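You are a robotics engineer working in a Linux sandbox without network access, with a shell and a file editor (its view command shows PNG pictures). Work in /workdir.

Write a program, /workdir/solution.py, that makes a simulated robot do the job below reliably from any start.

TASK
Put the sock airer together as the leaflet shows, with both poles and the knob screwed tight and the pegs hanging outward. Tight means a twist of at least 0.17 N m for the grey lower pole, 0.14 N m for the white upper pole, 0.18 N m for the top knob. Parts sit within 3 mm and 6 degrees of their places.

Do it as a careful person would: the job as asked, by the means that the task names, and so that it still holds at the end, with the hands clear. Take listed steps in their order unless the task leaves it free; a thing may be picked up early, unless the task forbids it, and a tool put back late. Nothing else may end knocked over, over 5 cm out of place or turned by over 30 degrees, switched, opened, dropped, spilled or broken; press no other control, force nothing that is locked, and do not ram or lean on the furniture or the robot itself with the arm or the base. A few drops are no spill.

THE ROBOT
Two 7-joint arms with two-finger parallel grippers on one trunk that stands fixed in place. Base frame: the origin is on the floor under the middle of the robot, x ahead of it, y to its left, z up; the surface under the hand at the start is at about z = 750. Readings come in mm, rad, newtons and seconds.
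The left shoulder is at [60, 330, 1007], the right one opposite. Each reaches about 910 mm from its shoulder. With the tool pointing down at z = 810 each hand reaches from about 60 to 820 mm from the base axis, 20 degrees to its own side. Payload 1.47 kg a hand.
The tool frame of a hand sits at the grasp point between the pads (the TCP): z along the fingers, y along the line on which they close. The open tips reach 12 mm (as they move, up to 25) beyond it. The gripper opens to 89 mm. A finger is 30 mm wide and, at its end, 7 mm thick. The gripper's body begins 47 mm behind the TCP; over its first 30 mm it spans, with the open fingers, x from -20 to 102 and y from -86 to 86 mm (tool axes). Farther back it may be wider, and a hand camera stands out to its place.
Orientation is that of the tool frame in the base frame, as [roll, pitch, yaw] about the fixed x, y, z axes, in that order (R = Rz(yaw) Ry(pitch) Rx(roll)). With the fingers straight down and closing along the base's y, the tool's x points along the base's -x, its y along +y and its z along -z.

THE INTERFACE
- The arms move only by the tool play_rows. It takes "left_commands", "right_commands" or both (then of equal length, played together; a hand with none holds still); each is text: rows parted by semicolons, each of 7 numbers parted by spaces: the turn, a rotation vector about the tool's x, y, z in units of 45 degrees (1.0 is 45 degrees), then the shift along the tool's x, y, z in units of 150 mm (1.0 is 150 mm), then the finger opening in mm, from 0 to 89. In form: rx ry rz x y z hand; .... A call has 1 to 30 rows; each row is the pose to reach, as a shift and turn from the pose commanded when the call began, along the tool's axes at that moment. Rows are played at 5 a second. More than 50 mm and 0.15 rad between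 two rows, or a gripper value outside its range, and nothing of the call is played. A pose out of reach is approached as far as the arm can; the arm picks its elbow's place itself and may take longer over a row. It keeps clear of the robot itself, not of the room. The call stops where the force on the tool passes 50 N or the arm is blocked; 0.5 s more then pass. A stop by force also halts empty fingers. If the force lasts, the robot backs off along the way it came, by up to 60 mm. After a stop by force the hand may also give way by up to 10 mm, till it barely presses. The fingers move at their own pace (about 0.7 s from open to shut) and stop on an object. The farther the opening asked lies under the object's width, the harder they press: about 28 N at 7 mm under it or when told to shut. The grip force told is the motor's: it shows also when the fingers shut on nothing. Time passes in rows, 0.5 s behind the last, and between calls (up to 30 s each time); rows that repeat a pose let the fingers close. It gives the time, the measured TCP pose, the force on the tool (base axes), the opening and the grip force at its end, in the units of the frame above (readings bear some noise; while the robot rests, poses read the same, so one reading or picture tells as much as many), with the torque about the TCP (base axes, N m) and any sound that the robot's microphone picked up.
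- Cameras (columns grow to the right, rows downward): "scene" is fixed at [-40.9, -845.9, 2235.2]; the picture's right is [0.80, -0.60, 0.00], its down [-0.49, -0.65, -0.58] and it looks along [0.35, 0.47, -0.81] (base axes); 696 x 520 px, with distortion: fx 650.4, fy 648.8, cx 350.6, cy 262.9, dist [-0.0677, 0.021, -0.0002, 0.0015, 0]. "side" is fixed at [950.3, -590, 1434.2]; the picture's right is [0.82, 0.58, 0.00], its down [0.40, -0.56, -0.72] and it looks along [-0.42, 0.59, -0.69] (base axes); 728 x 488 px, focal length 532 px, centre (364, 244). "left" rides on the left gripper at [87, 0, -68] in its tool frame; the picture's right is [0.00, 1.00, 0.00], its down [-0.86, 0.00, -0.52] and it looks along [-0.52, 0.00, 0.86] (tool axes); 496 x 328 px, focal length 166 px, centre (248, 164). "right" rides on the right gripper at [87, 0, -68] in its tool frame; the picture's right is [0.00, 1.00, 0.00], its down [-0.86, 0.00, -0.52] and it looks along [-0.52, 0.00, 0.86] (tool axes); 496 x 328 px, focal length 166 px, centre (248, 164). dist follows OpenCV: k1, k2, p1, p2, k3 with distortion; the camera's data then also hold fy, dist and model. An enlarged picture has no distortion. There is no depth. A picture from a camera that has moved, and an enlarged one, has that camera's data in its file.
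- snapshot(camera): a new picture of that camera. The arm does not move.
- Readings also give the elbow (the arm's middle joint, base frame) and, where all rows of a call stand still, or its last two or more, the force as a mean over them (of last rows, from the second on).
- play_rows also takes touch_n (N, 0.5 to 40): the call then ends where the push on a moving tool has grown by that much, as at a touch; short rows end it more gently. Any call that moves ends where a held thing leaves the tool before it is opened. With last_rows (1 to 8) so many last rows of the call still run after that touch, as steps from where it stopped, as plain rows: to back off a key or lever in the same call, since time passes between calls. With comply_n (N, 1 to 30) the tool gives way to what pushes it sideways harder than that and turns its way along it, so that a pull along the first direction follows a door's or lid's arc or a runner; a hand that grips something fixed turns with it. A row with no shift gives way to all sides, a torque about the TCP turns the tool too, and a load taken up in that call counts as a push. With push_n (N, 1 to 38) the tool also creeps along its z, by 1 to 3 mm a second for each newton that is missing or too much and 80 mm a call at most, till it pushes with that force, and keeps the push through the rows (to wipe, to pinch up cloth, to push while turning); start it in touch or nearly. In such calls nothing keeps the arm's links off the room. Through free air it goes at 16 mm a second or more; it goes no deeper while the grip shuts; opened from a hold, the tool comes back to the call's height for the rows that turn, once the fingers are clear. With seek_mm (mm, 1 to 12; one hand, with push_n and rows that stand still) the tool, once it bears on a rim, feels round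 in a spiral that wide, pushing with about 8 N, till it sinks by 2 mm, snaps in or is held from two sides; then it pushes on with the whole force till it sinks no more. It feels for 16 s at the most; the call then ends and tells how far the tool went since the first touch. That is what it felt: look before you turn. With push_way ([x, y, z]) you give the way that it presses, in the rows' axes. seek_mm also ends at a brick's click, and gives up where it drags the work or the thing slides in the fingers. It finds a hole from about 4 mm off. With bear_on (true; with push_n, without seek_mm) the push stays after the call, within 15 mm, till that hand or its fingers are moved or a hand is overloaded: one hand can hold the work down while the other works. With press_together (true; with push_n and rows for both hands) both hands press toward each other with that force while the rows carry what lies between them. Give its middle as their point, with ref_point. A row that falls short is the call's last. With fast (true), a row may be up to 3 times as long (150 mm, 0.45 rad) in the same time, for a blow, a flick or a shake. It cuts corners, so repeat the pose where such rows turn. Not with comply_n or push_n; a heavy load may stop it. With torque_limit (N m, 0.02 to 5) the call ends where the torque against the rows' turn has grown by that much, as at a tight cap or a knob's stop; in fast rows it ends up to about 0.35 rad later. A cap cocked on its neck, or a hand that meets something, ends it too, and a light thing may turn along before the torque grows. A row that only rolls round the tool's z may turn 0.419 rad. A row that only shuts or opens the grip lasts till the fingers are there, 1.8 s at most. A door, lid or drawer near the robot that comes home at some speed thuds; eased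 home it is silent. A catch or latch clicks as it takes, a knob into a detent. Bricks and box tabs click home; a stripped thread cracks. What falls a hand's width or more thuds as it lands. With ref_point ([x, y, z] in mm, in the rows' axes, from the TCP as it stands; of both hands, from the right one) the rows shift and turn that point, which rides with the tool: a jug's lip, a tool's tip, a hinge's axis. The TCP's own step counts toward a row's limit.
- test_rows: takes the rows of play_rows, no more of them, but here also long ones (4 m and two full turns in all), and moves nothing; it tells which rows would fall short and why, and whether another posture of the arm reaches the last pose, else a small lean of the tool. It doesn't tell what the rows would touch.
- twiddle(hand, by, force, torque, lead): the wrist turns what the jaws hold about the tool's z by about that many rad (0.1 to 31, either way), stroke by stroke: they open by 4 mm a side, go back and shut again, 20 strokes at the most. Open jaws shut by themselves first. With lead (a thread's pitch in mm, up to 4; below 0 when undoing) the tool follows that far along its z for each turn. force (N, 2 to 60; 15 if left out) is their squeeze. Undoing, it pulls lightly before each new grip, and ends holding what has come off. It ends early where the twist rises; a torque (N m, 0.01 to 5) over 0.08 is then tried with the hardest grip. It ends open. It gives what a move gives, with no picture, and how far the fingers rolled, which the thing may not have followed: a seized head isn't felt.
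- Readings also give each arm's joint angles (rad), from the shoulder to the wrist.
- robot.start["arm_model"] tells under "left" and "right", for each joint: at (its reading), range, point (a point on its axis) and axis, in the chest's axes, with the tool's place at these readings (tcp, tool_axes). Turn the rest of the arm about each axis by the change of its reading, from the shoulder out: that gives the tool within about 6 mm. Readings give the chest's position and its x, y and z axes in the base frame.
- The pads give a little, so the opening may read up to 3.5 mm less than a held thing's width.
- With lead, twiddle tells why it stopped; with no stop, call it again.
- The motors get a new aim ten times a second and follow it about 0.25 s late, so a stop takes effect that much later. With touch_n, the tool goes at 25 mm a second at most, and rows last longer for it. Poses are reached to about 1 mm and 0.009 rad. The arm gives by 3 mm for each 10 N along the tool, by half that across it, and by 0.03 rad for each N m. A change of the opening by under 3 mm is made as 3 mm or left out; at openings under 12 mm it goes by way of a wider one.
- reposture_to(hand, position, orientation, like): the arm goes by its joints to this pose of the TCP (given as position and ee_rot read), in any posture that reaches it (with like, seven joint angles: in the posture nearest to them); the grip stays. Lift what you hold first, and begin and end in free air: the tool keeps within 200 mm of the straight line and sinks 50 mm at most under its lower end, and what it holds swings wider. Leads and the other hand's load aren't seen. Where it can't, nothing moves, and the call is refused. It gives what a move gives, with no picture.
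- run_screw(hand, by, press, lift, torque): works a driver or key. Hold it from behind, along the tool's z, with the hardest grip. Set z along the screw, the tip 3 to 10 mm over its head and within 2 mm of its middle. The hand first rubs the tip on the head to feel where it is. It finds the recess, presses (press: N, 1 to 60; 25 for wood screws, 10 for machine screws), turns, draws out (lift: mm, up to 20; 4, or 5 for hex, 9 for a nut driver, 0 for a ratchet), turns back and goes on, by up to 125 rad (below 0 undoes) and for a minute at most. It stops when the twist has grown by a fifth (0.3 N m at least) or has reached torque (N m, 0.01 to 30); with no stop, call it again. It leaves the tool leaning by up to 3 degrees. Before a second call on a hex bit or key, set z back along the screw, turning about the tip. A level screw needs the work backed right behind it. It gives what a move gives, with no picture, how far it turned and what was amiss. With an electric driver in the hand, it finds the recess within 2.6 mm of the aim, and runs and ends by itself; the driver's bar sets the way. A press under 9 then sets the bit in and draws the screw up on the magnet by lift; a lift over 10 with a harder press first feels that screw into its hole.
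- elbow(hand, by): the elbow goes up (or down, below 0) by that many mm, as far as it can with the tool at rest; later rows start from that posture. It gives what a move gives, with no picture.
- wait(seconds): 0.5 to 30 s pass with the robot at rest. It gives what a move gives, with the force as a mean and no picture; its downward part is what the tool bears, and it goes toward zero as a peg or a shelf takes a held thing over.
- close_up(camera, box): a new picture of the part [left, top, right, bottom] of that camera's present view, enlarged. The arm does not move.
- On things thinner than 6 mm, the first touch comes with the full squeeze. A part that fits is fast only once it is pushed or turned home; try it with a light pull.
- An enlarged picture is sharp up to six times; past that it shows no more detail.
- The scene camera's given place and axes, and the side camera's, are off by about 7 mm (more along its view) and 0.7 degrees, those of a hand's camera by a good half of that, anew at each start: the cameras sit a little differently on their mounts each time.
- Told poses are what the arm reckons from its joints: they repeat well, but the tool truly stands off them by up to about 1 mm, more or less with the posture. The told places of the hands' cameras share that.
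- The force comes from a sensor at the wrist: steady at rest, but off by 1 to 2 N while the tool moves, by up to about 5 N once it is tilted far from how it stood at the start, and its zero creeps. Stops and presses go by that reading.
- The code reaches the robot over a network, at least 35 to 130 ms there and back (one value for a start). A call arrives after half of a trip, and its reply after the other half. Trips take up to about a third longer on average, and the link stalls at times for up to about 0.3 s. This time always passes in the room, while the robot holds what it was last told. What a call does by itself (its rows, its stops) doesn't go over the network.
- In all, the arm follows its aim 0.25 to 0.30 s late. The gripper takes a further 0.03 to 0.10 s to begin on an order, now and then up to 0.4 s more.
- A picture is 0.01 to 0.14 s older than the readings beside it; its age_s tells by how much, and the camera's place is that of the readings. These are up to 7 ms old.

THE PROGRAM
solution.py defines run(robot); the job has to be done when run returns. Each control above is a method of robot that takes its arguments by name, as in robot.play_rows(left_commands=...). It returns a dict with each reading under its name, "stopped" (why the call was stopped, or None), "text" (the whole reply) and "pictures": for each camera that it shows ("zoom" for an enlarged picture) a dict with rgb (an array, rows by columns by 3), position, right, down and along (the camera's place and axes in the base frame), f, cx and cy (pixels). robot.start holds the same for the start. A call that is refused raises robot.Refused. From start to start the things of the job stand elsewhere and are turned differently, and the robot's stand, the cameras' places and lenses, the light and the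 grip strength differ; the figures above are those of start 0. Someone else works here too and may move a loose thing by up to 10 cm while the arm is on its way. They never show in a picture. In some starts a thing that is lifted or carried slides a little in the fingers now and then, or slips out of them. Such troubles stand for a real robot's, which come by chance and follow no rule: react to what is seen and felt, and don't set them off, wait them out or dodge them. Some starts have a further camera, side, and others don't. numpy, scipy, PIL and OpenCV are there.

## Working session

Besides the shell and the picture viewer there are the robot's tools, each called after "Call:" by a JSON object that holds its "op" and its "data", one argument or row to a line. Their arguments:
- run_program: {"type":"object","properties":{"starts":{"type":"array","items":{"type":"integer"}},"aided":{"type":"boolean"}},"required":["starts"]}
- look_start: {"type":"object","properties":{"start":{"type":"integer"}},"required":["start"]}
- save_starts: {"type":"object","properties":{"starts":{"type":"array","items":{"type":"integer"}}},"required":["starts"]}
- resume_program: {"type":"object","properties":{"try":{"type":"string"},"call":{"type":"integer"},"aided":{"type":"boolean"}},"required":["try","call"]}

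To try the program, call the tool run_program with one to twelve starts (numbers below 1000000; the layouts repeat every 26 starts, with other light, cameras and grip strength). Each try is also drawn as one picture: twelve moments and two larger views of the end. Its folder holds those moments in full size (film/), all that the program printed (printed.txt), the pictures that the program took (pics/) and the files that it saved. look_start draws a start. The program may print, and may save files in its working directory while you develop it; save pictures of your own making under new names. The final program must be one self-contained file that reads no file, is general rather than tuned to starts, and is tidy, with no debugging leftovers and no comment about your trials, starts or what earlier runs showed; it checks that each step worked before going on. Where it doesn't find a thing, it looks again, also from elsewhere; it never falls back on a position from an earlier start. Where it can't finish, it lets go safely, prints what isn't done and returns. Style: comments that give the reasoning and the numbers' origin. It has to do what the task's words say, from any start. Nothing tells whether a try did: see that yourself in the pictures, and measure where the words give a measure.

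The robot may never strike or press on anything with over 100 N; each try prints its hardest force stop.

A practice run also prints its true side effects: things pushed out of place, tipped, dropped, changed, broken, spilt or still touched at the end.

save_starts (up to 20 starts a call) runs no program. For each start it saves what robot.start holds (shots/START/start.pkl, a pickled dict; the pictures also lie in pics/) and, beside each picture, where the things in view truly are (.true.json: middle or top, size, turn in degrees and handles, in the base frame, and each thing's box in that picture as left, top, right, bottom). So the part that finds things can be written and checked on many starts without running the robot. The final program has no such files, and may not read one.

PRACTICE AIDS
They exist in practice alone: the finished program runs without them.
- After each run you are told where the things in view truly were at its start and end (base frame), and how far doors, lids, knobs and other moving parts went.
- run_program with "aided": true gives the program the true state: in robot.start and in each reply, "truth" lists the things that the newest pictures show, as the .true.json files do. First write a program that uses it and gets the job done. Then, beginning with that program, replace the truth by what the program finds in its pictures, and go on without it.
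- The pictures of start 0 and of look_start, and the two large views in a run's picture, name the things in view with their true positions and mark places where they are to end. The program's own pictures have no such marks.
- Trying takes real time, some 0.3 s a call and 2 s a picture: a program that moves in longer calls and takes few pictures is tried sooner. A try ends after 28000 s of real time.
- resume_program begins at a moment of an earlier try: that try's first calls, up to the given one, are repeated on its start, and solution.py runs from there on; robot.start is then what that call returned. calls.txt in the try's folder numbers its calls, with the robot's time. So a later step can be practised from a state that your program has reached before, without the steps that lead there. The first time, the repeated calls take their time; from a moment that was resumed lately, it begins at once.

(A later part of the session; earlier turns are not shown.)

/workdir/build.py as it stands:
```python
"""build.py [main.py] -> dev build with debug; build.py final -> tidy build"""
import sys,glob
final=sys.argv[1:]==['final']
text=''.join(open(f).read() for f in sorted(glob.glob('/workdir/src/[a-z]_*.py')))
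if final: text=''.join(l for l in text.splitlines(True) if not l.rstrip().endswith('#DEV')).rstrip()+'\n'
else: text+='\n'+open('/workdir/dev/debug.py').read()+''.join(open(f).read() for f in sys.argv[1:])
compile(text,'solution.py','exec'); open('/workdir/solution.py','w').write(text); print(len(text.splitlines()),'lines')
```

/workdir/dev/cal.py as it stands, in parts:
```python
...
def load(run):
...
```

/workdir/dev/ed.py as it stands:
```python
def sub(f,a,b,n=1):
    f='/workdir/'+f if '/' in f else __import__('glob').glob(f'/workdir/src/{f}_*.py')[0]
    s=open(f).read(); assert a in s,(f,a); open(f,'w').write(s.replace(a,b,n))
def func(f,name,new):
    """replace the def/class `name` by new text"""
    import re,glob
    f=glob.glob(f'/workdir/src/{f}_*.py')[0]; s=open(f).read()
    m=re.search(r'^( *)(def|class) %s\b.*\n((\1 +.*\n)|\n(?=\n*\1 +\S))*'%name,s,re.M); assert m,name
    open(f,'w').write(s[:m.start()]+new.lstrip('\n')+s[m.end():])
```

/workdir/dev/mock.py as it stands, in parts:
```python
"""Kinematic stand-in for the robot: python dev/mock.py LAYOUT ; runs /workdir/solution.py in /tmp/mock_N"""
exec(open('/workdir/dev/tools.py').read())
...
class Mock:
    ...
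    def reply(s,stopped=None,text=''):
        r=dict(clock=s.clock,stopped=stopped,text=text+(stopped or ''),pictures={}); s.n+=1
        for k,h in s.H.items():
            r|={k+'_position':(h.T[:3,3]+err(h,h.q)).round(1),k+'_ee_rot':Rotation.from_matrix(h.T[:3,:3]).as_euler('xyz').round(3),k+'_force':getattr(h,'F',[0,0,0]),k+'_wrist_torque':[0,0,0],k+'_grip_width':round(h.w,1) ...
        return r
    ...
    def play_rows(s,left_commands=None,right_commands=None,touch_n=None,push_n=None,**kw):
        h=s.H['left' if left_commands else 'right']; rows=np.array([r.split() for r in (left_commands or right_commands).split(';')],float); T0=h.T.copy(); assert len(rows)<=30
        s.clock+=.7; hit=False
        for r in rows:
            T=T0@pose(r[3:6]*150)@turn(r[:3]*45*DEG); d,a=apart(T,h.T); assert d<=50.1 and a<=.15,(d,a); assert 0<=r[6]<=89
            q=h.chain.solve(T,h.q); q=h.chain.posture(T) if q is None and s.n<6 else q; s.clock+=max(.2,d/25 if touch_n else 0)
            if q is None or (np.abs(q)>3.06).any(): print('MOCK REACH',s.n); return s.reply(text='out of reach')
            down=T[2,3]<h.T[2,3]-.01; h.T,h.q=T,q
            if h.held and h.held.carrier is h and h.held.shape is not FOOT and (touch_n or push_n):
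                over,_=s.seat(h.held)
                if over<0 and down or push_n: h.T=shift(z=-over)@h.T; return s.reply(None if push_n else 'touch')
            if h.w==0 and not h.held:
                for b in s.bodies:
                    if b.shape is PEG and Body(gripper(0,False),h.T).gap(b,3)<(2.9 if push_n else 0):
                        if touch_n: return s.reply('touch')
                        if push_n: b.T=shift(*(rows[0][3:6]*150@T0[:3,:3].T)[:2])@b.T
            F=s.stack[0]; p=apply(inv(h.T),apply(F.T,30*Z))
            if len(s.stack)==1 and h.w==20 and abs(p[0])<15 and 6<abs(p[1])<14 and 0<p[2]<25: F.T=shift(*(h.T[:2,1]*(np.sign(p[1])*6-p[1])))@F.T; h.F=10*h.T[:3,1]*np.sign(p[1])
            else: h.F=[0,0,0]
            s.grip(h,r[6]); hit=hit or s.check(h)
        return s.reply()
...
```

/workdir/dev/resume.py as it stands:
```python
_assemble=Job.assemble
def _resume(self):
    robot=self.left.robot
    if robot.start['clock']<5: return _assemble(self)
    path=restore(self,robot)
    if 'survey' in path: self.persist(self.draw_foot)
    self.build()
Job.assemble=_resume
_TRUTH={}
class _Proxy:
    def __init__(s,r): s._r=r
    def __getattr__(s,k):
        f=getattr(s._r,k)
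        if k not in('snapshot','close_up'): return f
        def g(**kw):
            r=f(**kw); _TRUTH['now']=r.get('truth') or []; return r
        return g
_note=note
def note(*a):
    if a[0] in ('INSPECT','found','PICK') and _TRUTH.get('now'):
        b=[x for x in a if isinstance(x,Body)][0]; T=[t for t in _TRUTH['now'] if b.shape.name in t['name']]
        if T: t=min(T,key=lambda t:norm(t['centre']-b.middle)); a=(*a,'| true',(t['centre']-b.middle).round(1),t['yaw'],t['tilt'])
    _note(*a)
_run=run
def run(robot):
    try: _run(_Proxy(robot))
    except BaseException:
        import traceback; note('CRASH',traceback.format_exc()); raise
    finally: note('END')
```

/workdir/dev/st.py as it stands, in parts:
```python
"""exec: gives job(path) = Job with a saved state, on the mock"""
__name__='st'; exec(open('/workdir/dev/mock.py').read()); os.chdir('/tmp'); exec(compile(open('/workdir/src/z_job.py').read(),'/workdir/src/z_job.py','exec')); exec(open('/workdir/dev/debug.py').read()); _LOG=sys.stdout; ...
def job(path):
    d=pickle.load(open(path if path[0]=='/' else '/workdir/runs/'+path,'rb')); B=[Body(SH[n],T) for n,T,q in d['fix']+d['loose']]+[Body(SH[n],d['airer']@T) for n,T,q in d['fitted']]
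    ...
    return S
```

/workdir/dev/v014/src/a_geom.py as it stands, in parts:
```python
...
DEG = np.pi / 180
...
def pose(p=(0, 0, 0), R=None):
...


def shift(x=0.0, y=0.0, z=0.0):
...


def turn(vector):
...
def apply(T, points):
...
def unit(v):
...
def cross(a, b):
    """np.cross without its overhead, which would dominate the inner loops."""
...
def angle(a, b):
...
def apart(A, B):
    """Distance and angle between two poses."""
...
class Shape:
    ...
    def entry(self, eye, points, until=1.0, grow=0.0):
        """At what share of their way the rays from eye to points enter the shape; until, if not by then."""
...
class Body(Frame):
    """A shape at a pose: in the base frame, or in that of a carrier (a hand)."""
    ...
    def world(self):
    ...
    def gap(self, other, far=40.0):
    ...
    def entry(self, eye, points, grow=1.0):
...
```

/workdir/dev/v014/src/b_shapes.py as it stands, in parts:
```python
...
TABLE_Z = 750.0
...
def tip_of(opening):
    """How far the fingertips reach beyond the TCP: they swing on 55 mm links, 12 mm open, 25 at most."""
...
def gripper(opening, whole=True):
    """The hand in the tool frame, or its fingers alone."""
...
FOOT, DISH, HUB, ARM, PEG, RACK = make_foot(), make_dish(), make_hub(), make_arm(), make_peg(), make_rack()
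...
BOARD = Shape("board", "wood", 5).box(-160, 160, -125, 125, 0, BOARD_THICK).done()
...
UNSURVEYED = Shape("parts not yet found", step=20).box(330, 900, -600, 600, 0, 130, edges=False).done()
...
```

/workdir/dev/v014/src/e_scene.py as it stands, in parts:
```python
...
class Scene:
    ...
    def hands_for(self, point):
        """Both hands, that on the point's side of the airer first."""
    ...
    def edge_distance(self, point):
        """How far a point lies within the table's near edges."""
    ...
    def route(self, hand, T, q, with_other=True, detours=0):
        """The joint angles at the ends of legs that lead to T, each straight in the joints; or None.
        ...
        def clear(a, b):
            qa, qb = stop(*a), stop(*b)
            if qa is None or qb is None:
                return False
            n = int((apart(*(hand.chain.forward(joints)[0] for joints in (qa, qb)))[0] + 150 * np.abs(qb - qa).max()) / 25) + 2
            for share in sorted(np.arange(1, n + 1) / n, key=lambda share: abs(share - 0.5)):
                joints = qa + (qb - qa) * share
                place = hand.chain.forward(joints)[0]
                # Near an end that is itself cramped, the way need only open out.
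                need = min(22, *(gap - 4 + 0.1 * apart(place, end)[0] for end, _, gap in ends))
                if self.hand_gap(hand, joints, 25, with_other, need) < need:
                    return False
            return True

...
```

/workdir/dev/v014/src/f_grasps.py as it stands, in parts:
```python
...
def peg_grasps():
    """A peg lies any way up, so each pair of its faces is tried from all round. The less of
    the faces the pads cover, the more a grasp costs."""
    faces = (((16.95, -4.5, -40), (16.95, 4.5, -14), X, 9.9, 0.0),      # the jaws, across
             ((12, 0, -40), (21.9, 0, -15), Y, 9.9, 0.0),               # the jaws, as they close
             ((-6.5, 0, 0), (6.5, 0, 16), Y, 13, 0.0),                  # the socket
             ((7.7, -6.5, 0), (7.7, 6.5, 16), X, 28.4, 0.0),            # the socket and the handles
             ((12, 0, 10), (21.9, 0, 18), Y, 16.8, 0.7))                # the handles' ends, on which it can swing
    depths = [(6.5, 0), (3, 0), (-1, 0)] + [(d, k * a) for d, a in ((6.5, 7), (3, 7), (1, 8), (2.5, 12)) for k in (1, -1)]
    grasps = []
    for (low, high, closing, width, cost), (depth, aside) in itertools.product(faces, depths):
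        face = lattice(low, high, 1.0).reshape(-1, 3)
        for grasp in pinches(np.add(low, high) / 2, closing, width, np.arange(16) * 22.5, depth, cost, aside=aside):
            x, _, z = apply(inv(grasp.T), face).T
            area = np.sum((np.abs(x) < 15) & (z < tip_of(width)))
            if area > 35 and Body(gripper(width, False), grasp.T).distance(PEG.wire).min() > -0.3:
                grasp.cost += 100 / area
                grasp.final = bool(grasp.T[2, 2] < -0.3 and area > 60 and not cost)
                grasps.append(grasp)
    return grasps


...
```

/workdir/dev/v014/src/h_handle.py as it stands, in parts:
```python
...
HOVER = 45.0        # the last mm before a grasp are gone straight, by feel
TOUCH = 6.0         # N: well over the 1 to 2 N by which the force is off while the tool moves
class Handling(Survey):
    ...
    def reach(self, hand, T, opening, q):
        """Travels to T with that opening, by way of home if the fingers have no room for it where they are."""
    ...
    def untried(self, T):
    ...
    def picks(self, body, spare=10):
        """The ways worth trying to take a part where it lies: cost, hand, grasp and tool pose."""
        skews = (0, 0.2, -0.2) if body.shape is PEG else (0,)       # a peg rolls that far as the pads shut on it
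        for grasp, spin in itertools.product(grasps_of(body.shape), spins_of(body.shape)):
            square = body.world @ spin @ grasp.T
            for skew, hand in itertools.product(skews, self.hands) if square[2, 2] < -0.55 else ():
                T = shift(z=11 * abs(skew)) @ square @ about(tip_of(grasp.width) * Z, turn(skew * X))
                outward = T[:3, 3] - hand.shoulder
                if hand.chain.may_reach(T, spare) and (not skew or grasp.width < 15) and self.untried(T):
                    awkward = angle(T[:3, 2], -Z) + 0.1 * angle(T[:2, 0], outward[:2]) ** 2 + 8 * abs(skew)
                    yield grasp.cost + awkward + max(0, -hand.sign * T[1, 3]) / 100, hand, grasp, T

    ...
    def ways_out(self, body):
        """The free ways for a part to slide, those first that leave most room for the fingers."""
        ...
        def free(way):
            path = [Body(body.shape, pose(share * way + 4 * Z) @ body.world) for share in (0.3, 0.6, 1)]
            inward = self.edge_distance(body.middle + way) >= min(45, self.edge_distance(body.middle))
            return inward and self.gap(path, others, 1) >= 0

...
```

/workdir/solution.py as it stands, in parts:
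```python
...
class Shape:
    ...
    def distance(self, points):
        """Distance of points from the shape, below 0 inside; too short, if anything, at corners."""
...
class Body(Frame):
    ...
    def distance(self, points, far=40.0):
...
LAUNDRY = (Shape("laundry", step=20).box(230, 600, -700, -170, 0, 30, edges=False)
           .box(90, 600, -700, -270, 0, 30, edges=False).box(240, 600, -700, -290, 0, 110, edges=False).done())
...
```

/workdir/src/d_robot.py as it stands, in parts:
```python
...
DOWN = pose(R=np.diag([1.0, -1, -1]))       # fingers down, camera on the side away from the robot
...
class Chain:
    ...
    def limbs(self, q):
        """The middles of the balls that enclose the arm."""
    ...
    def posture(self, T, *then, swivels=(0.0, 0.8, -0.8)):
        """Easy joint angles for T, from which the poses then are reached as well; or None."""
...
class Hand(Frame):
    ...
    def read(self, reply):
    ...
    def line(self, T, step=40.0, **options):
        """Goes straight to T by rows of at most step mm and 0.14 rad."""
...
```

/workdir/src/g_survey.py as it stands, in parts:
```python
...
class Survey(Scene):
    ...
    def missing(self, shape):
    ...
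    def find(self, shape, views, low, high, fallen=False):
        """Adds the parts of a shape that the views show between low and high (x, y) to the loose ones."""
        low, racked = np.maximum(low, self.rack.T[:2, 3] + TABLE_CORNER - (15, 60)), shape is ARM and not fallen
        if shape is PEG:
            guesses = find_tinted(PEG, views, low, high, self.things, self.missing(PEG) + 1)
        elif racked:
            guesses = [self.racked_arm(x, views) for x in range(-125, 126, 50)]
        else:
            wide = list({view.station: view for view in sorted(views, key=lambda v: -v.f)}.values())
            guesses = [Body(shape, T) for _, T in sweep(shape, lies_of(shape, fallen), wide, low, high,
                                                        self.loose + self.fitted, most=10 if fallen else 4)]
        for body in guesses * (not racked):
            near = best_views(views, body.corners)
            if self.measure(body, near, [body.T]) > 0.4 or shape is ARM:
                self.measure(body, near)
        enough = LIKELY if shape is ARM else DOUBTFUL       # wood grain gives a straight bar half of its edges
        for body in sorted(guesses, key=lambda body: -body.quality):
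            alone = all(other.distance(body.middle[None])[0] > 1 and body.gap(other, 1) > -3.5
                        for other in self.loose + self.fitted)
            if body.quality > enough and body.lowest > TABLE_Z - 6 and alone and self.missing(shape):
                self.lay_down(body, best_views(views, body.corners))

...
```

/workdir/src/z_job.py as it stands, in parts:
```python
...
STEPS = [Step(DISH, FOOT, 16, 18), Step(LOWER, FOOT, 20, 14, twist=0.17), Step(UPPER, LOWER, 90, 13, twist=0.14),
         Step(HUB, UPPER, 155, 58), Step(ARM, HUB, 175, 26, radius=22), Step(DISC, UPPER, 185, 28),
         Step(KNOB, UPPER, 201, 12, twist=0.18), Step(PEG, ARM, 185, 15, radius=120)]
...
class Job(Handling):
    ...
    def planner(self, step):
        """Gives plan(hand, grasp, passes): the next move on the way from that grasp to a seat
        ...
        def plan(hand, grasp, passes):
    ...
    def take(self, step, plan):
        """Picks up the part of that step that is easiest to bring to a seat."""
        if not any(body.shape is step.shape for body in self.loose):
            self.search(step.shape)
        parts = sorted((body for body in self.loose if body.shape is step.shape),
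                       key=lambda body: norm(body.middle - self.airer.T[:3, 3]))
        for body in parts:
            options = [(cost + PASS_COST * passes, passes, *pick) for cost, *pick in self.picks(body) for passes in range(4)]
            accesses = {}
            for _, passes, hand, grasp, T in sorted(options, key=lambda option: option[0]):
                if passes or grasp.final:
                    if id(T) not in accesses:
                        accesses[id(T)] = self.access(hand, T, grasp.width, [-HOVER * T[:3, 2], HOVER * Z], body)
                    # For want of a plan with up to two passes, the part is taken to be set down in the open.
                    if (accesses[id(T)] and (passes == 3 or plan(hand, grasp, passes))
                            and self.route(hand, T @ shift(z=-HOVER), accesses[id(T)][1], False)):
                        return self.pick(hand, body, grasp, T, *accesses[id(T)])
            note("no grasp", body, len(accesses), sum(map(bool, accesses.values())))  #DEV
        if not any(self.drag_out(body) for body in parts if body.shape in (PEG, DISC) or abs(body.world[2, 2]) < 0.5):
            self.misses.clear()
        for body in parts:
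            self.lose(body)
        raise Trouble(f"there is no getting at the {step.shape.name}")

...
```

View /workdir/pics/a.png

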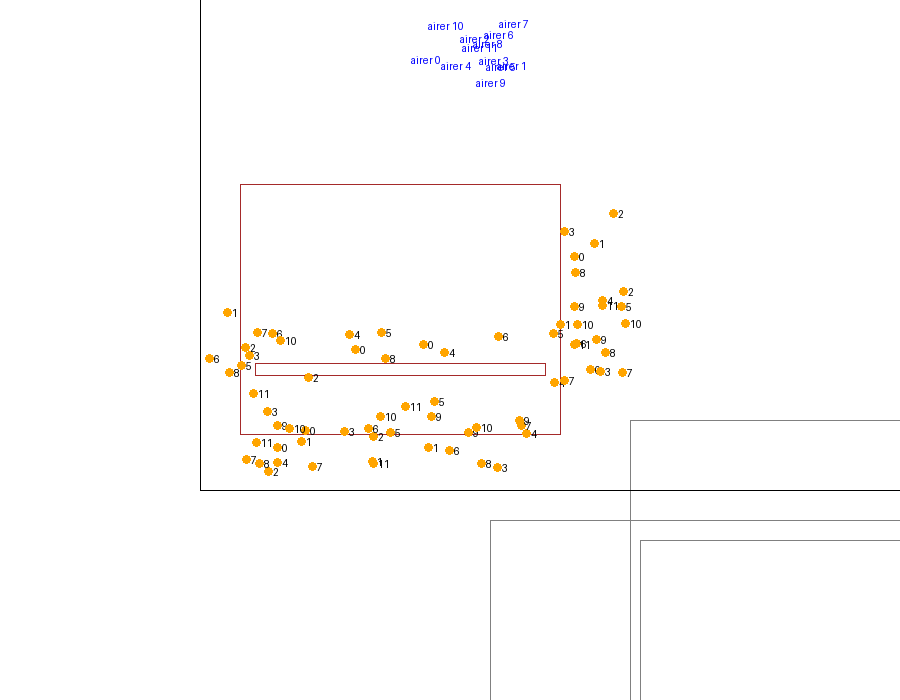

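```bash
cd /workdir; cat > /tmp/e3.py <<'EOF'
exec(open('/workdir/dev/ed.py').read())
sub('g','''                        for other in self.loose + self.fitted)
            if body.quality > enough and body.lowest > TABLE_Z - 6 and alone and self.missing(shape):
''','''                        for other in self.bodies if other.shape not in (BOARD, RACK, UNSURVEYED))
            resting = body.lowest > TABLE_Z - 6 and self.gap([body], self.things, 9) < 8
            if body.quality > enough and resting and alone and self.missing(shape):
''')
sub('h','skews = (0, 0.2, -0.2) if','skews = (0, 0.2, -0.2, 0.4, -0.4) if')
sub('f','''             ((12, 0, 10), (21.9, 0, 18), Y, 16.8, 0.7))''','''             ((-6.5, -6.5, 7.95), (6.5, 6.5, 7.95), Z, 15.9, 0.1),      # the socket's two mouths
             ((12, 0, 10), (21.9, 0, 18), Y, 16.8, 0.7))''')
func('h','drag_out','''
    def drags(self, body):
        """The ways worth trying to slide a part with the shut fingertips: hand, tool pose, way, and whether
        they push it from behind or, for want of room, draw it along under them. The hand may
        lean toward its shoulder for reach, or away from the airer for room."""
        middle = apply(body.world, (17, 0, -5) if body.shape is PEG else body.shape.middle)     # a peg, by its clip
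        top = middle + 99 * Z * (1 - body.entry(middle + 99 * Z, middle[None], 0)[0])
        ways = self.ways_out(body)
        for behind, way, hand in itertools.product((True, False), ways[:12], self.hands_for(top)):
            inward, away = (cross(Z, unit(toward * (1, 1, 0))) for toward in (hand.shoulder - top, top - self.airer.T[:3, 3]))
            for lean, yaw in itertools.product((0 * Z, 0.3 * inward, 0.6 * inward, 0.6 * away), (90, -90, 0, 45, -45)):
                T = pose(top) @ turn(lean) @ turn(yaw * DEG * Z) @ DOWN @ shift(z=-tip_of(0))
                tips = Body(gripper(0, False), shift(z=top[2] + (-4.5 if behind else 3) - Body(gripper(0), T).lowest) @ T)
                while behind and tips.gap(body, 3) < 2:
                    tips.T = pose(-3 * unit(way)) @ tips.T
                if self.untried(tips.T):
                    yield hand, tips.T, way + 4 * behind * unit(way), behind

    def drag_out(self, body):
        """Slides a part that the fingers cannot get round into the open, and tells whether there was a way to."""
        for hand, T, way, behind in self.drags(body):
            access = self.access(hand, T, 0, [-HOVER * T[:3, 2], way], body, spares=[0])
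            if access and self.route(hand, T @ shift(z=-HOVER), access[1], False):
                note("DRAG", hand.side, body, way, T, behind)  #DEV
                self.misses.append(T)
                self.reach(hand, T @ shift(z=-HOVER), *access)
                touched = hand.line(T, 4, touch_n=TOUCH) or not behind and hand.line(shift(z=-12) @ T, 1, touch_n=3)
                if behind != bool(touched):     # on top, it keeps pressing as it did at the touch
                    hand.line(pose(way) @ hand.aim, 3, touch_n=10)
                hand.line(hand.T @ shift(z=-HOVER), 10)
                return True
        return False
''')
sub('h','''>= min(45, self.edge_distance(body.middle))''','''>= min(25, self.edge_distance(body.middle))''')
sub('e','need = min(22, *(gap','need = min(12 if detours else 22, *(gap')
EOF
python /tmp/e3.py; grep -n "DRAG" runs/01[24]_start*/log.txt | cut -c1-200 | awk '{print $1,$2,$6,$7,$NF}' | tr '\n' ';' | cut -c1-2500; cat rng
```

```text
runs/012_start26/log.txt:888:[844 1616 right <peg 2.00;runs/012_start30/log.txt:955:[899 1680 right <peg 3.25;runs/012_start32/log.txt:929:[888 1592 right <peg 3.00;runs/012_start34/log.txt:873:[827 1541 right <peg 23.25;runs/014_start104/log.txt:837:[817 1453 right <peg 0;runs/014_start108/log.txt:806:[777 1392 right <peg 0;runs/014_start108/log.txt:888:[859 1502 right <peg 0;runs/014_start109/log.txt:803:[772 1376 right <peg 40;runs/014_start109/log.txt:809:[773 1380 right <peg 40;runs/014_start109/log.txt:815:[774 1386 right <peg 40;runs/014_start109/log.txt:821:[775 1394 right <peg 40;runs/014_start109/log.txt:847:[799 1444 right <peg 15;runs/014_start109/log.txt:940:[891 1572 right <peg 25;runs/014_start109/log.txt:961:[910 1604 right <peg 15;runs/014_start109/log.txt:975:[922 1622 right <peg 25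;runs/014_start109/log.txt:990:[935 1642 right <peg 15;runs/014_start109/log.txt:1003:[946 1660 right <peg 25;runs/014_start109/log.txt:1018:[959 1680 right <peg 15;runs/014_start109/log.txt:1032:[971 1698 right <peg 25;runs/014_start109/log.txt:1046:[983 1720 right <peg 0;runs/014_start109/log.txt:1060:[995 1739 right <peg 0;runs/014_start109/log.txt:1092:[1024 1791 right <peg 15;runs/014_start109/log.txt:1106:[1036 1814 right <peg 25;runs/014_start115/log.txt:936:[922 1610 right <peg 15;
#!/bin/bash
# rng RUN FROMCALL TOCALL [all]: log lines by call number
f=/workdir/runs/$1/log.txt; [ -f $f ] || f=/tmp/mock_$1/log.txt
awk -v a=$2 -v b=$3 '{ if (match($0,/^\[[0-9]+ /)) n=substr($0,2,RLENGTH-2)+0; if (n>=a && n<=b) print }' $f | { [ -n "$4" ] && cat || grep -v '   \. [lr] '; } | sed -E "s/ q \[[^]]*\]//; s/(left|right) joints allow a turn about the tool's z of: \[[^]]*\]//; s/ +/ /g; s/\[ /[/g; s/ \]/]/g; s/^\[([0-9]+) [0-9]+ [0-9]+ (p[0-9]+)\]/\1 \2/; s/the force on the tool changed by as much as was asked.*/TOUCH/" | cut -c1-${W:-190} | head -${N:-60}
```

```bash
cd /workdir; N=14 ./rng 014_start104 820 826 all; N=12 ./rng 014_start108 780 786 all;  N=12 ./rng 014_start108 861 867 all; N=10 ./rng 014_start109 772 774
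```

```text
820 p202 . r repo [493.4 -214.8 951.7] e [0.9 0.4 0.3] F [1. -0.1 -0.4] M [0.06 0.11 0.06] w 0.00 22.20
821 p202 . r repo [596.6 -254.2 843.4] e [0.4 0.1 -0.4] F [0.9 -0.5 -0.4] M [0.07 0.12 -0.01] w 0.00 22.50
822 p202 . r play {'touch_n': 6.0} [596.3 -254.3 799.] e [0. 0. 0.2] F [0.8 -0.4 -0.4] M [0.07 0.1 -0.01] w 0.00 21.80
823 p202 . r play {'touch_n': 3} [596.2 -254.2 796.4] e [0. 0. 0.] F [0.8 -0.5 0.1] M [0.08 0.1 -0.01] w 0.00 22.00 stopped in row 6 (right hand): TOUCH
824 p202 . r play {'push_n': 4} [613.9 -225.2 797.5] e [0. 0. 0.] F [0.2 -2.8 4.1] M [0. 0.06 -0.03] w 0.00 22.00
825 p202 . r play [613.6 -223.7 840.7] e [-0.2 1.6 -1.8] F [0.6 -0.3 -0.4] M [0.05 0.07 -0.02] w 0.00 21.90
825 p202 LOST <peg [611.4 -263.5 764.8] tilt86.0 yaw132.5 q0.91>
825 p202 LOST <peg [896.7 -451.5 778.7] tilt33.5 yaw-42.0 q0.58>
825 p202 TROUBLE there is no getting at the peg
826 p202 . r repo [613.8 -224.1 891.2] e [0.2 -0.4 0.5] F [0.6 -0.1 -0.5] M [0.02 0.07 -0.02] w 0.00 22.40
780 p190 . r repo [548.7 -271.3 871.8] e [-0.6 -0.3 0.] F [-2.2 -0.8 0.2] M [0.07 -0.23 -0.22] w 0.00 20.80
781 p190 . r repo [515.5 -363.9 843.] e [-0.7 0.3 -0.5] F [-1.7 -0.2 -0.7] M [0.04 -0.24 0.] w 0.00 21.60
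782 p190 . r play {'touch_n': 6.0} [516.4 -363.9 798.5] e [0.2 0.3 0.] F [-1.8 -0.4 -0.4] M [0.06 -0.26 0.] w 0.00 21.60
783 p190 . r play {'touch_n': 3} [516.4 -364.5 796.4] e [0. 0. 0.] F [-1.6 -0.4 0.1] M [0.05 -0.21 -0.01] w 0.00 21.20 stopped in row 4 (right hand): TOUCH
784 p190 . r play {'push_n': 4} [526.4 -346.6 794.8] e [0. 0. 0.] F [-2.4 -1.4 2.6] M [-0.04 -0.2 -0.01] w 0.00 21.10
785 p190 . r play [526.1 -346.7 838.5] e [-0.3 -0.2 -1.3] F [-1.5 -0.3 -0.2] M [0.05 -0.21 -0.01] w 0.00 21.30
785 p190 LOST <peg [509.8 -347.7 765.2] tilt85.3 yaw-85.3 q0.80>
785 p190 LOST <peg [631.2 -375.1 765.3] tilt86.2 yaw113.4 q0.91>
785 p190 TROUBLE there is no getting at the peg
861 p211 . l repo [440.9 262.4 1053.7] e [0.6 -0.6 0.2] F [-0.4 0.3 0.1] M [-0.04 -0.07 0.01] w 37.60 0.00
862 p211 . l repo [349.5 439.4 1080.] e [-0.5 -0.6 0.] F [-0.5 0.1 -0.3] M [0.01 -0.08 0.01] w 37.60 0.00
863 p211 . r repo [225.1 1.8 1086.3] e [-0.3 0.4 0.1] F [-1.8 -0.5 0.] M [0.02 -0.1 -0.07] w 0.00 22.00
864 p211 . r repo [465.5 -108.5 1056.3] e [-0.7 -0.6 0.8] F [-1.5 -0.2 -0.1] M [0.01 -0.17 0.04] w 0.00 22.10
865 p211 . r repo [619.6 -362.2 953.6] e [-0.1 -0.6 0.2] F [-1.7 -0.7 -0.1] M [0.08 -0.26 0.] w 0.00 22.30
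866 p211 . r repo [619.8 -361.5 844.] e [0.1 0.1 0.6] F [-1.3 -0.6 0.2] M [0.09 -0.21 0.01] w 0.00 22.20
867 p211 . r play {'touch_n': 6.0} [619.5 -361.5 798.7] e [-0.2 0.1 0.3] F [-1.6 -0.4 -0.1] M [0.05 -0.22 0.] w 0.00 22.10
772 p195 airer True T([461.23 -101.33 750.11] [-0. 0. -4.2]) 1 [0.94, 0.68, 0.56, 0.82, 0.85, 0.0, 0.95, 0.0, 0.8, 0.75, 0.95, 0.81, 0.38]
772 p195 INSPECT <peg [408.5 6.5 935.8] tilt4.9 yaw115.9 q0.94> 2 T([-0.05 0.5 0.57] [0.1 5. 0.1]) z 185.7 | true [0.4 -0.5 -0.5] 116.00 5
772 p195 === SAVED peg2
772 p195 no grasp <peg [535.7 -334.3 765.5] tilt85.3 yaw-50.0 q0.87> 366 0
772 p195 no grasp <peg [418.3 -355.1 767.1] tilt85.6 yaw175.1 q0.91> 480 0
772 p195 DRAG right <peg [535.7 -334.3 765.5] tilt85.3 yaw-50.0 q0.87> [-49.94 -2.45 -0.] T([590.39 -342.18 791.44] [127.3 127.3 0.]) 40
773 p195 no way T([374.2 77.1 926.8] [107.4 -67.9 71.6]) [1.26 0.86 0.01 1.17 -0.78 2.02 2.4] 16.28 16.28 T([590.39 -342.18 836.44] [127.3 127.3 0.]) [-0.02 0.36 0. 1.97 0. 0.81 -1.59] 7.49 
773 p195 TROUBLE no clear way for the right hand
773 p195 no grasp <peg [535.7 -334.3 765.5] tilt85.3 yaw-50.0 q0.87> 366 0
773 p195 no grasp <peg [418.3 -355.1 767.1] tilt85.6 yaw175.1 q0.91> 480 0
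```

```bash
cd /workdir; cat > /tmp/e4.py <<'EOF'
exec(open('/workdir/dev/ed.py').read())
sub('h','''                if behind != bool(touched):     # on top, it keeps pressing as it did at the touch
                    hand.line(pose(way) @ hand.aim, 3, touch_n=10)
''','''                if touched and not behind:
                    hand.line(shift(z=-1.3) @ hand.aim)     # by the arm's give, that presses with 4 N
                if behind != bool(touched):
                    hand.line(pose(way) @ hand.aim, 3, touch_n=10)
''')
sub('dev/mock.py','''                    if b.shape is PEG and Body(gripper(0,False),h.T).gap(b,3)<(2.9 if push_n else 0):
                        if touch_n: return s.reply('touch')
                        if push_n: b.T=shift(*(rows[0][3:6]*150@T0[:3,:3].T)[:2])@b.T
''','''                    if b.shape is PEG and Body(gripper(0,False),h.T).gap(b,3)<0:
                        if touch_n and down>.5: return s.reply('touch')
                        if touch_n: b.T=shift(*(rows[0][3:6]*150@T0[:3,:3].T)[:2])@b.T
''')
sub('dev/mock.py','down=T[2,3]<h.T[2,3]-.01;','down=max(0,h.T[2,3]-T[2,3]-.01);')
EOF
python /tmp/e4.py; python build.py dev/resume.py; cat > /tmp/t1.py <<'EOF'
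exec(open('/workdir/dev/st.py').read())
class Did(Exception): pass
def pick(hand,body,grasp,T,opening,q): raise Did('pick %s w%d c%.1f f%d tilt%d open%d skew%.2f'%(hand.side[0],grasp.width,grasp.cost,grasp.final,angle(T[:3,2],-Z)/DEG,opening,apart(body.world@grasp.T,T)[1]),hand,grasp)
def note(*a):
    if a[0]=='DRAG': raise Did('drag %s %s tilt%d'%(a[3].round(),a[5],angle(a[4][:3,2],-Z)/DEG),a[3],a[2])
for path in ('014_start110/state_peg1.pkl','014_start109/state_peg1.pkl','014_start109/state_peg2.pkl','014_start108/state_peg2.pkl','014_start108/state_peg1.pkl','014_start104/state_peg1.pkl','014_start115/state_peg1.pkl'):
    S=job(path); S.pick=pick; step=STEPS[-1]
    for h in S.hands:
        q=h.chain.posture(h.home); h.q,h.T,h.limbs=q,h.home,h.chain.limbs(q); h.body=Body(gripper(30),h.T)
    if '110' in path: S.fixtures[0].T=shift(865,-54,750)@turn(-12*DEG*Z)
    for k in range(3):
        t=time.time(); plan=S.planner(step)
        try: S.take(step,plan)
        except Trouble: print(path,'NONE'); break
        except Did as d:
            print(path,d.args[0],'%.0fs'%(time.time()-t))
            if d.args[0][0]=='d': d.args[2].T=pose(d.args[1])@d.args[2].T
            else: print('  passes%d'%min(n for n in range(4) if n==3 or plan(*d.args[1:],n))); break
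EOF
python /tmp/t1.py
```

```text
2210 lines
014_start110/state_peg1.pkl pick r w9 c0.6 f1 tilt18 open34 skew0.40 1s
  passes1
014_start109/state_peg1.pkl pick r w9 c0.6 f0 tilt6 open34 skew0.40 1s
  passes1
014_start109/state_peg2.pkl pick r w9 c0.8 f0 tilt7 open18 skew0.40 1s
  passes1
014_start108/state_peg2.pkl pick r w15 c1.1 f0 tilt4 open40 skew0.00 1s
  passes1
014_start108/state_peg1.pkl drag [-24.   0.  -0.] True tilt0 1s
014_start108/state_peg1.pkl drag [-24.   0.  -0.] True tilt0 1s
014_start108/state_peg1.pkl drag [-24.   0.  -0.] True tilt0 1s
014_start104/state_peg1.pkl pick r w16 c1.8 f0 tilt29 open41 skew0.00 2s
  passes1
014_start115/state_peg1.pkl drag [-12.  21.  -0.] True tilt0 0s
014_start115/state_peg1.pkl pick r w15 c1.1 f0 tilt12 open40 skew0.00 1s
  passes2
```

```bash
cd /workdir; cat > /tmp/e5.py <<'EOF'
exec(open('/workdir/dev/ed.py').read())
sub('h','''        ways = self.ways_out(body)
        for behind, way, hand in itertools.product((True, False), ways[:12], self.hands_for(top)):
''','''        for way, behind, hand in itertools.product(self.ways_out(body)[:12], (True, False), self.hands_for(top)):
''')
EOF
python /tmp/e5.py; python build.py dev/resume.py; (python dev/mock.py 4 2>&1 | tail -5) & python /tmp/t1.py | tail -7; timeout 400 python dev/pegs.py 1 60 | grep -v "passes[01] [0-9]s" ; wait
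```

```text
2209 lines
014_start108/state_peg1.pkl pick r w9 c0.5 f0 tilt3 open24 skew0.00 0s
  passes1
014_start104/state_peg1.pkl pick r w16 c1.8 f0 tilt29 open41 skew0.00 3s
  passes1
014_start115/state_peg1.pkl drag [-12.  21.  -0.] True tilt0 0s
014_start115/state_peg1.pkl pick r w15 c1.1 f0 tilt12 open40 skew0.00 1s
  passes2
13 [115. -68.] tilt85 axis151 pick r w28 c0.8 f0 tilt4 open36 passes2 1s
48 [202. -71.] tilt85 axis98 pick r w15 c0.8 f0 tilt4 open40 passes2 1s
53 [-152. -112.] tilt86 axis-123 pick r w28 c0.6 f0 tilt3 open52 passes2 1s
The airer is put together.
mock 4 done: clock 1496 calls 1118 cpu 169
```

```bash
cd /workdir; (python dev/mock.py 0 2>&1 | tail -4; python dev/mock.py 10 2>&1 | tail -4) & (python dev/mock.py 1 2>&1 | tail -4; python dev/mock.py 11 2>&1 | tail -4); wait; grep -h TROUBLE /tmp/mock_{0,1,4,10,11}/log.txt | cut -c1-120
```

```text
The airer is put together.
mock 1 done: clock 1392 calls 1039 cpu 101
The airer is put together.
mock 0 done: clock 1390 calls 1060 cpu 106
The airer is put together.
mock 10 done: clock 1373 calls 1050 cpu 113
Not done: the dish is nowhere to be seen. Still to fit: 1 x dish, 1 x grey pole, 1 x white pole, 1 x hub, 6 x arm, 1 x lock disc, 1 x knob, 6 x peg. The threads have not had their last check.
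mock 11 done: clock 1642 calls 1581 cpu 181
[977 1273 100 p212] TROUBLE there is no getting at the peg
[1031 1371 162 p217] TROUBLE there is no getting at the peg
[313 364 45 p117] TROUBLE the dish is nowhere to be seen
[428 480 58 p171] TROUBLE the dish is nowhere to be seen
[543 595 71 p225] TROUBLE the dish is nowhere to be seen
[658 711 82 p279] TROUBLE the dish is nowhere to be seen
[773 827 95 p333] TROUBLE the dish is nowhere to be seen
[888 942 106 p387] TROUBLE the dish is nowhere to be seen
[1003 1058 121 p441] TROUBLE the dish is nowhere to be seen
[1118 1174 134 p495] TROUBLE the dish is nowhere to be seen
[1233 1289 146 p549] TROUBLE the dish is nowhere to be seen
[1348 1405 158 p603] TROUBLE the dish is nowhere to be seen
[1463 1521 169 p657] TROUBLE the dish is nowhere to be seen
[1578 1636 181 p711] TROUBLE the dish is nowhere to be seen
```

```bash
cd /workdir; N=12 ./rng 11 0 200; python - <<'EOF'
import pickle,numpy as np
print([(k,T[:3,3].round().tolist()) for k,T in pickle.load(open('/workdir/dev/layouts/11.pkl','rb')) if k in('dish','board','trolley','leaflet')])
EOF
```

```text
16 p4 <leaflet [815.4 -16.2 749.5] tilt0.0 yaw-4.3 q0.98> <board [573.2 255.9 749.4] tilt0.0 yaw0.4 q0.72> <rack [573.9 -220.8 749.4] tilt0.0 yaw-0.1 q0.75>
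120 p32 calibrated 26 <foot [637.4 -11.4 749.6] tilt0.0 yaw-0.0 q0.92> [0.82, 0.55, 0.55, 0.84, 0.55, 0.55] T([-0.03 1.46 -1.07] [0.2 0. -0.1]) T([0.02 1.57 -0.93] [0.1 -0. -0.])
162 p50 <leaflet [815.3 -16.1 749.6] tilt0.0 yaw-4.3 q0.99> <board [573.9 255.9 749.3] tilt0.0 yaw0.2 q0.73> <rack [574.2 -220.4 749.7] tilt0.0 yaw0.0 q0.75>
162 p50 found <hub [438.3 257.4 758.] tilt0.1 yaw5.7 q0.94>
162 p50 found <lock disc [469.4 149.6 758.4] tilt0.9 yaw0.1 q0.77>
162 p50 found <knob [578.4 154.1 758.] tilt0.1 yaw-0.0 q0.96>
162 p50 found <grey pole [754. 222.5 750.] tilt0.0 yaw0.0 q0.95>
162 p50 found <white pole [619.5 180.9 758.] tilt0.0 yaw-0.0 q0.89>
178 p59 found <arm [449.1 -170. 777.9] tilt0.2 yaw-90.0 q0.98>
178 p59 found <arm [499.2 -170. 777.8] tilt0.7 yaw-89.9 q0.96>
178 p59 found <arm [599.1 -169.9 777.7] tilt0.5 yaw-90.0 q0.95>
178 p59 found <arm [649.2 -169.9 777.8] tilt0.2 yaw-89.9 q0.94>
[('leaflet', [816.0, -16.0, 750.0]), ('board', [574.0, 256.0, 750.0]), ('dish', [701.0, 345.0, 754.0])]
```

```bash
cd /workdir; cat > /tmp/e6.py <<'EOF'
exec(open('/workdir/dev/ed.py').read())
sub('g','''for other in self.bodies if other.shape not in (BOARD, RACK, UNSURVEYED))
            resting = body.lowest > TABLE_Z - 6 and self.gap([body], self.things, 9) < 8
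            if body.quality > enough and resting and alone and self.missing(shape):
''','''for other in self.loose + self.fitted)
            resting = body.lowest > TABLE_Z - 6 and self.gap([body], self.things, 9) < 8
            spot = np.array([[*body.middle[:2], TABLE_Z + 10]])     # the laundry has folds of every colour
            cloth = any(room.distance(spot)[0] < 0 for room in self.fixtures if room.shape is LAUNDRY)
            if body.quality > enough and resting and alone and not cloth and self.missing(shape):
''')
EOF
python /tmp/e6.py; python build.py dev/resume.py; (python dev/mock.py 7 2>&1 | tail -4) & python dev/mock.py 11 2>&1 | tail -4; wait; mkdir -p dev/v016; cp -r src solution.py dev/v016/
```

```text
2211 lines
  File "/workdir/dev/mock.py", line 115, in <module>
    n=int(sys.argv[1]); B=[Body(SH[k],T) for k,T in pickle.load(open(f'/workdir/dev/layouts/{n}.pkl','rb'))]
                                                                ~~~~^^^^^^^^^^^^^^^^^^^^^^^^^^^^^^^^^^^^^^
FileNotFoundError: [Errno 2] No such file or directory: '/workdir/dev/layouts/7.pkl'
The airer is put together.
mock 11 done: clock 1465 calls 1111 cpu 157
```

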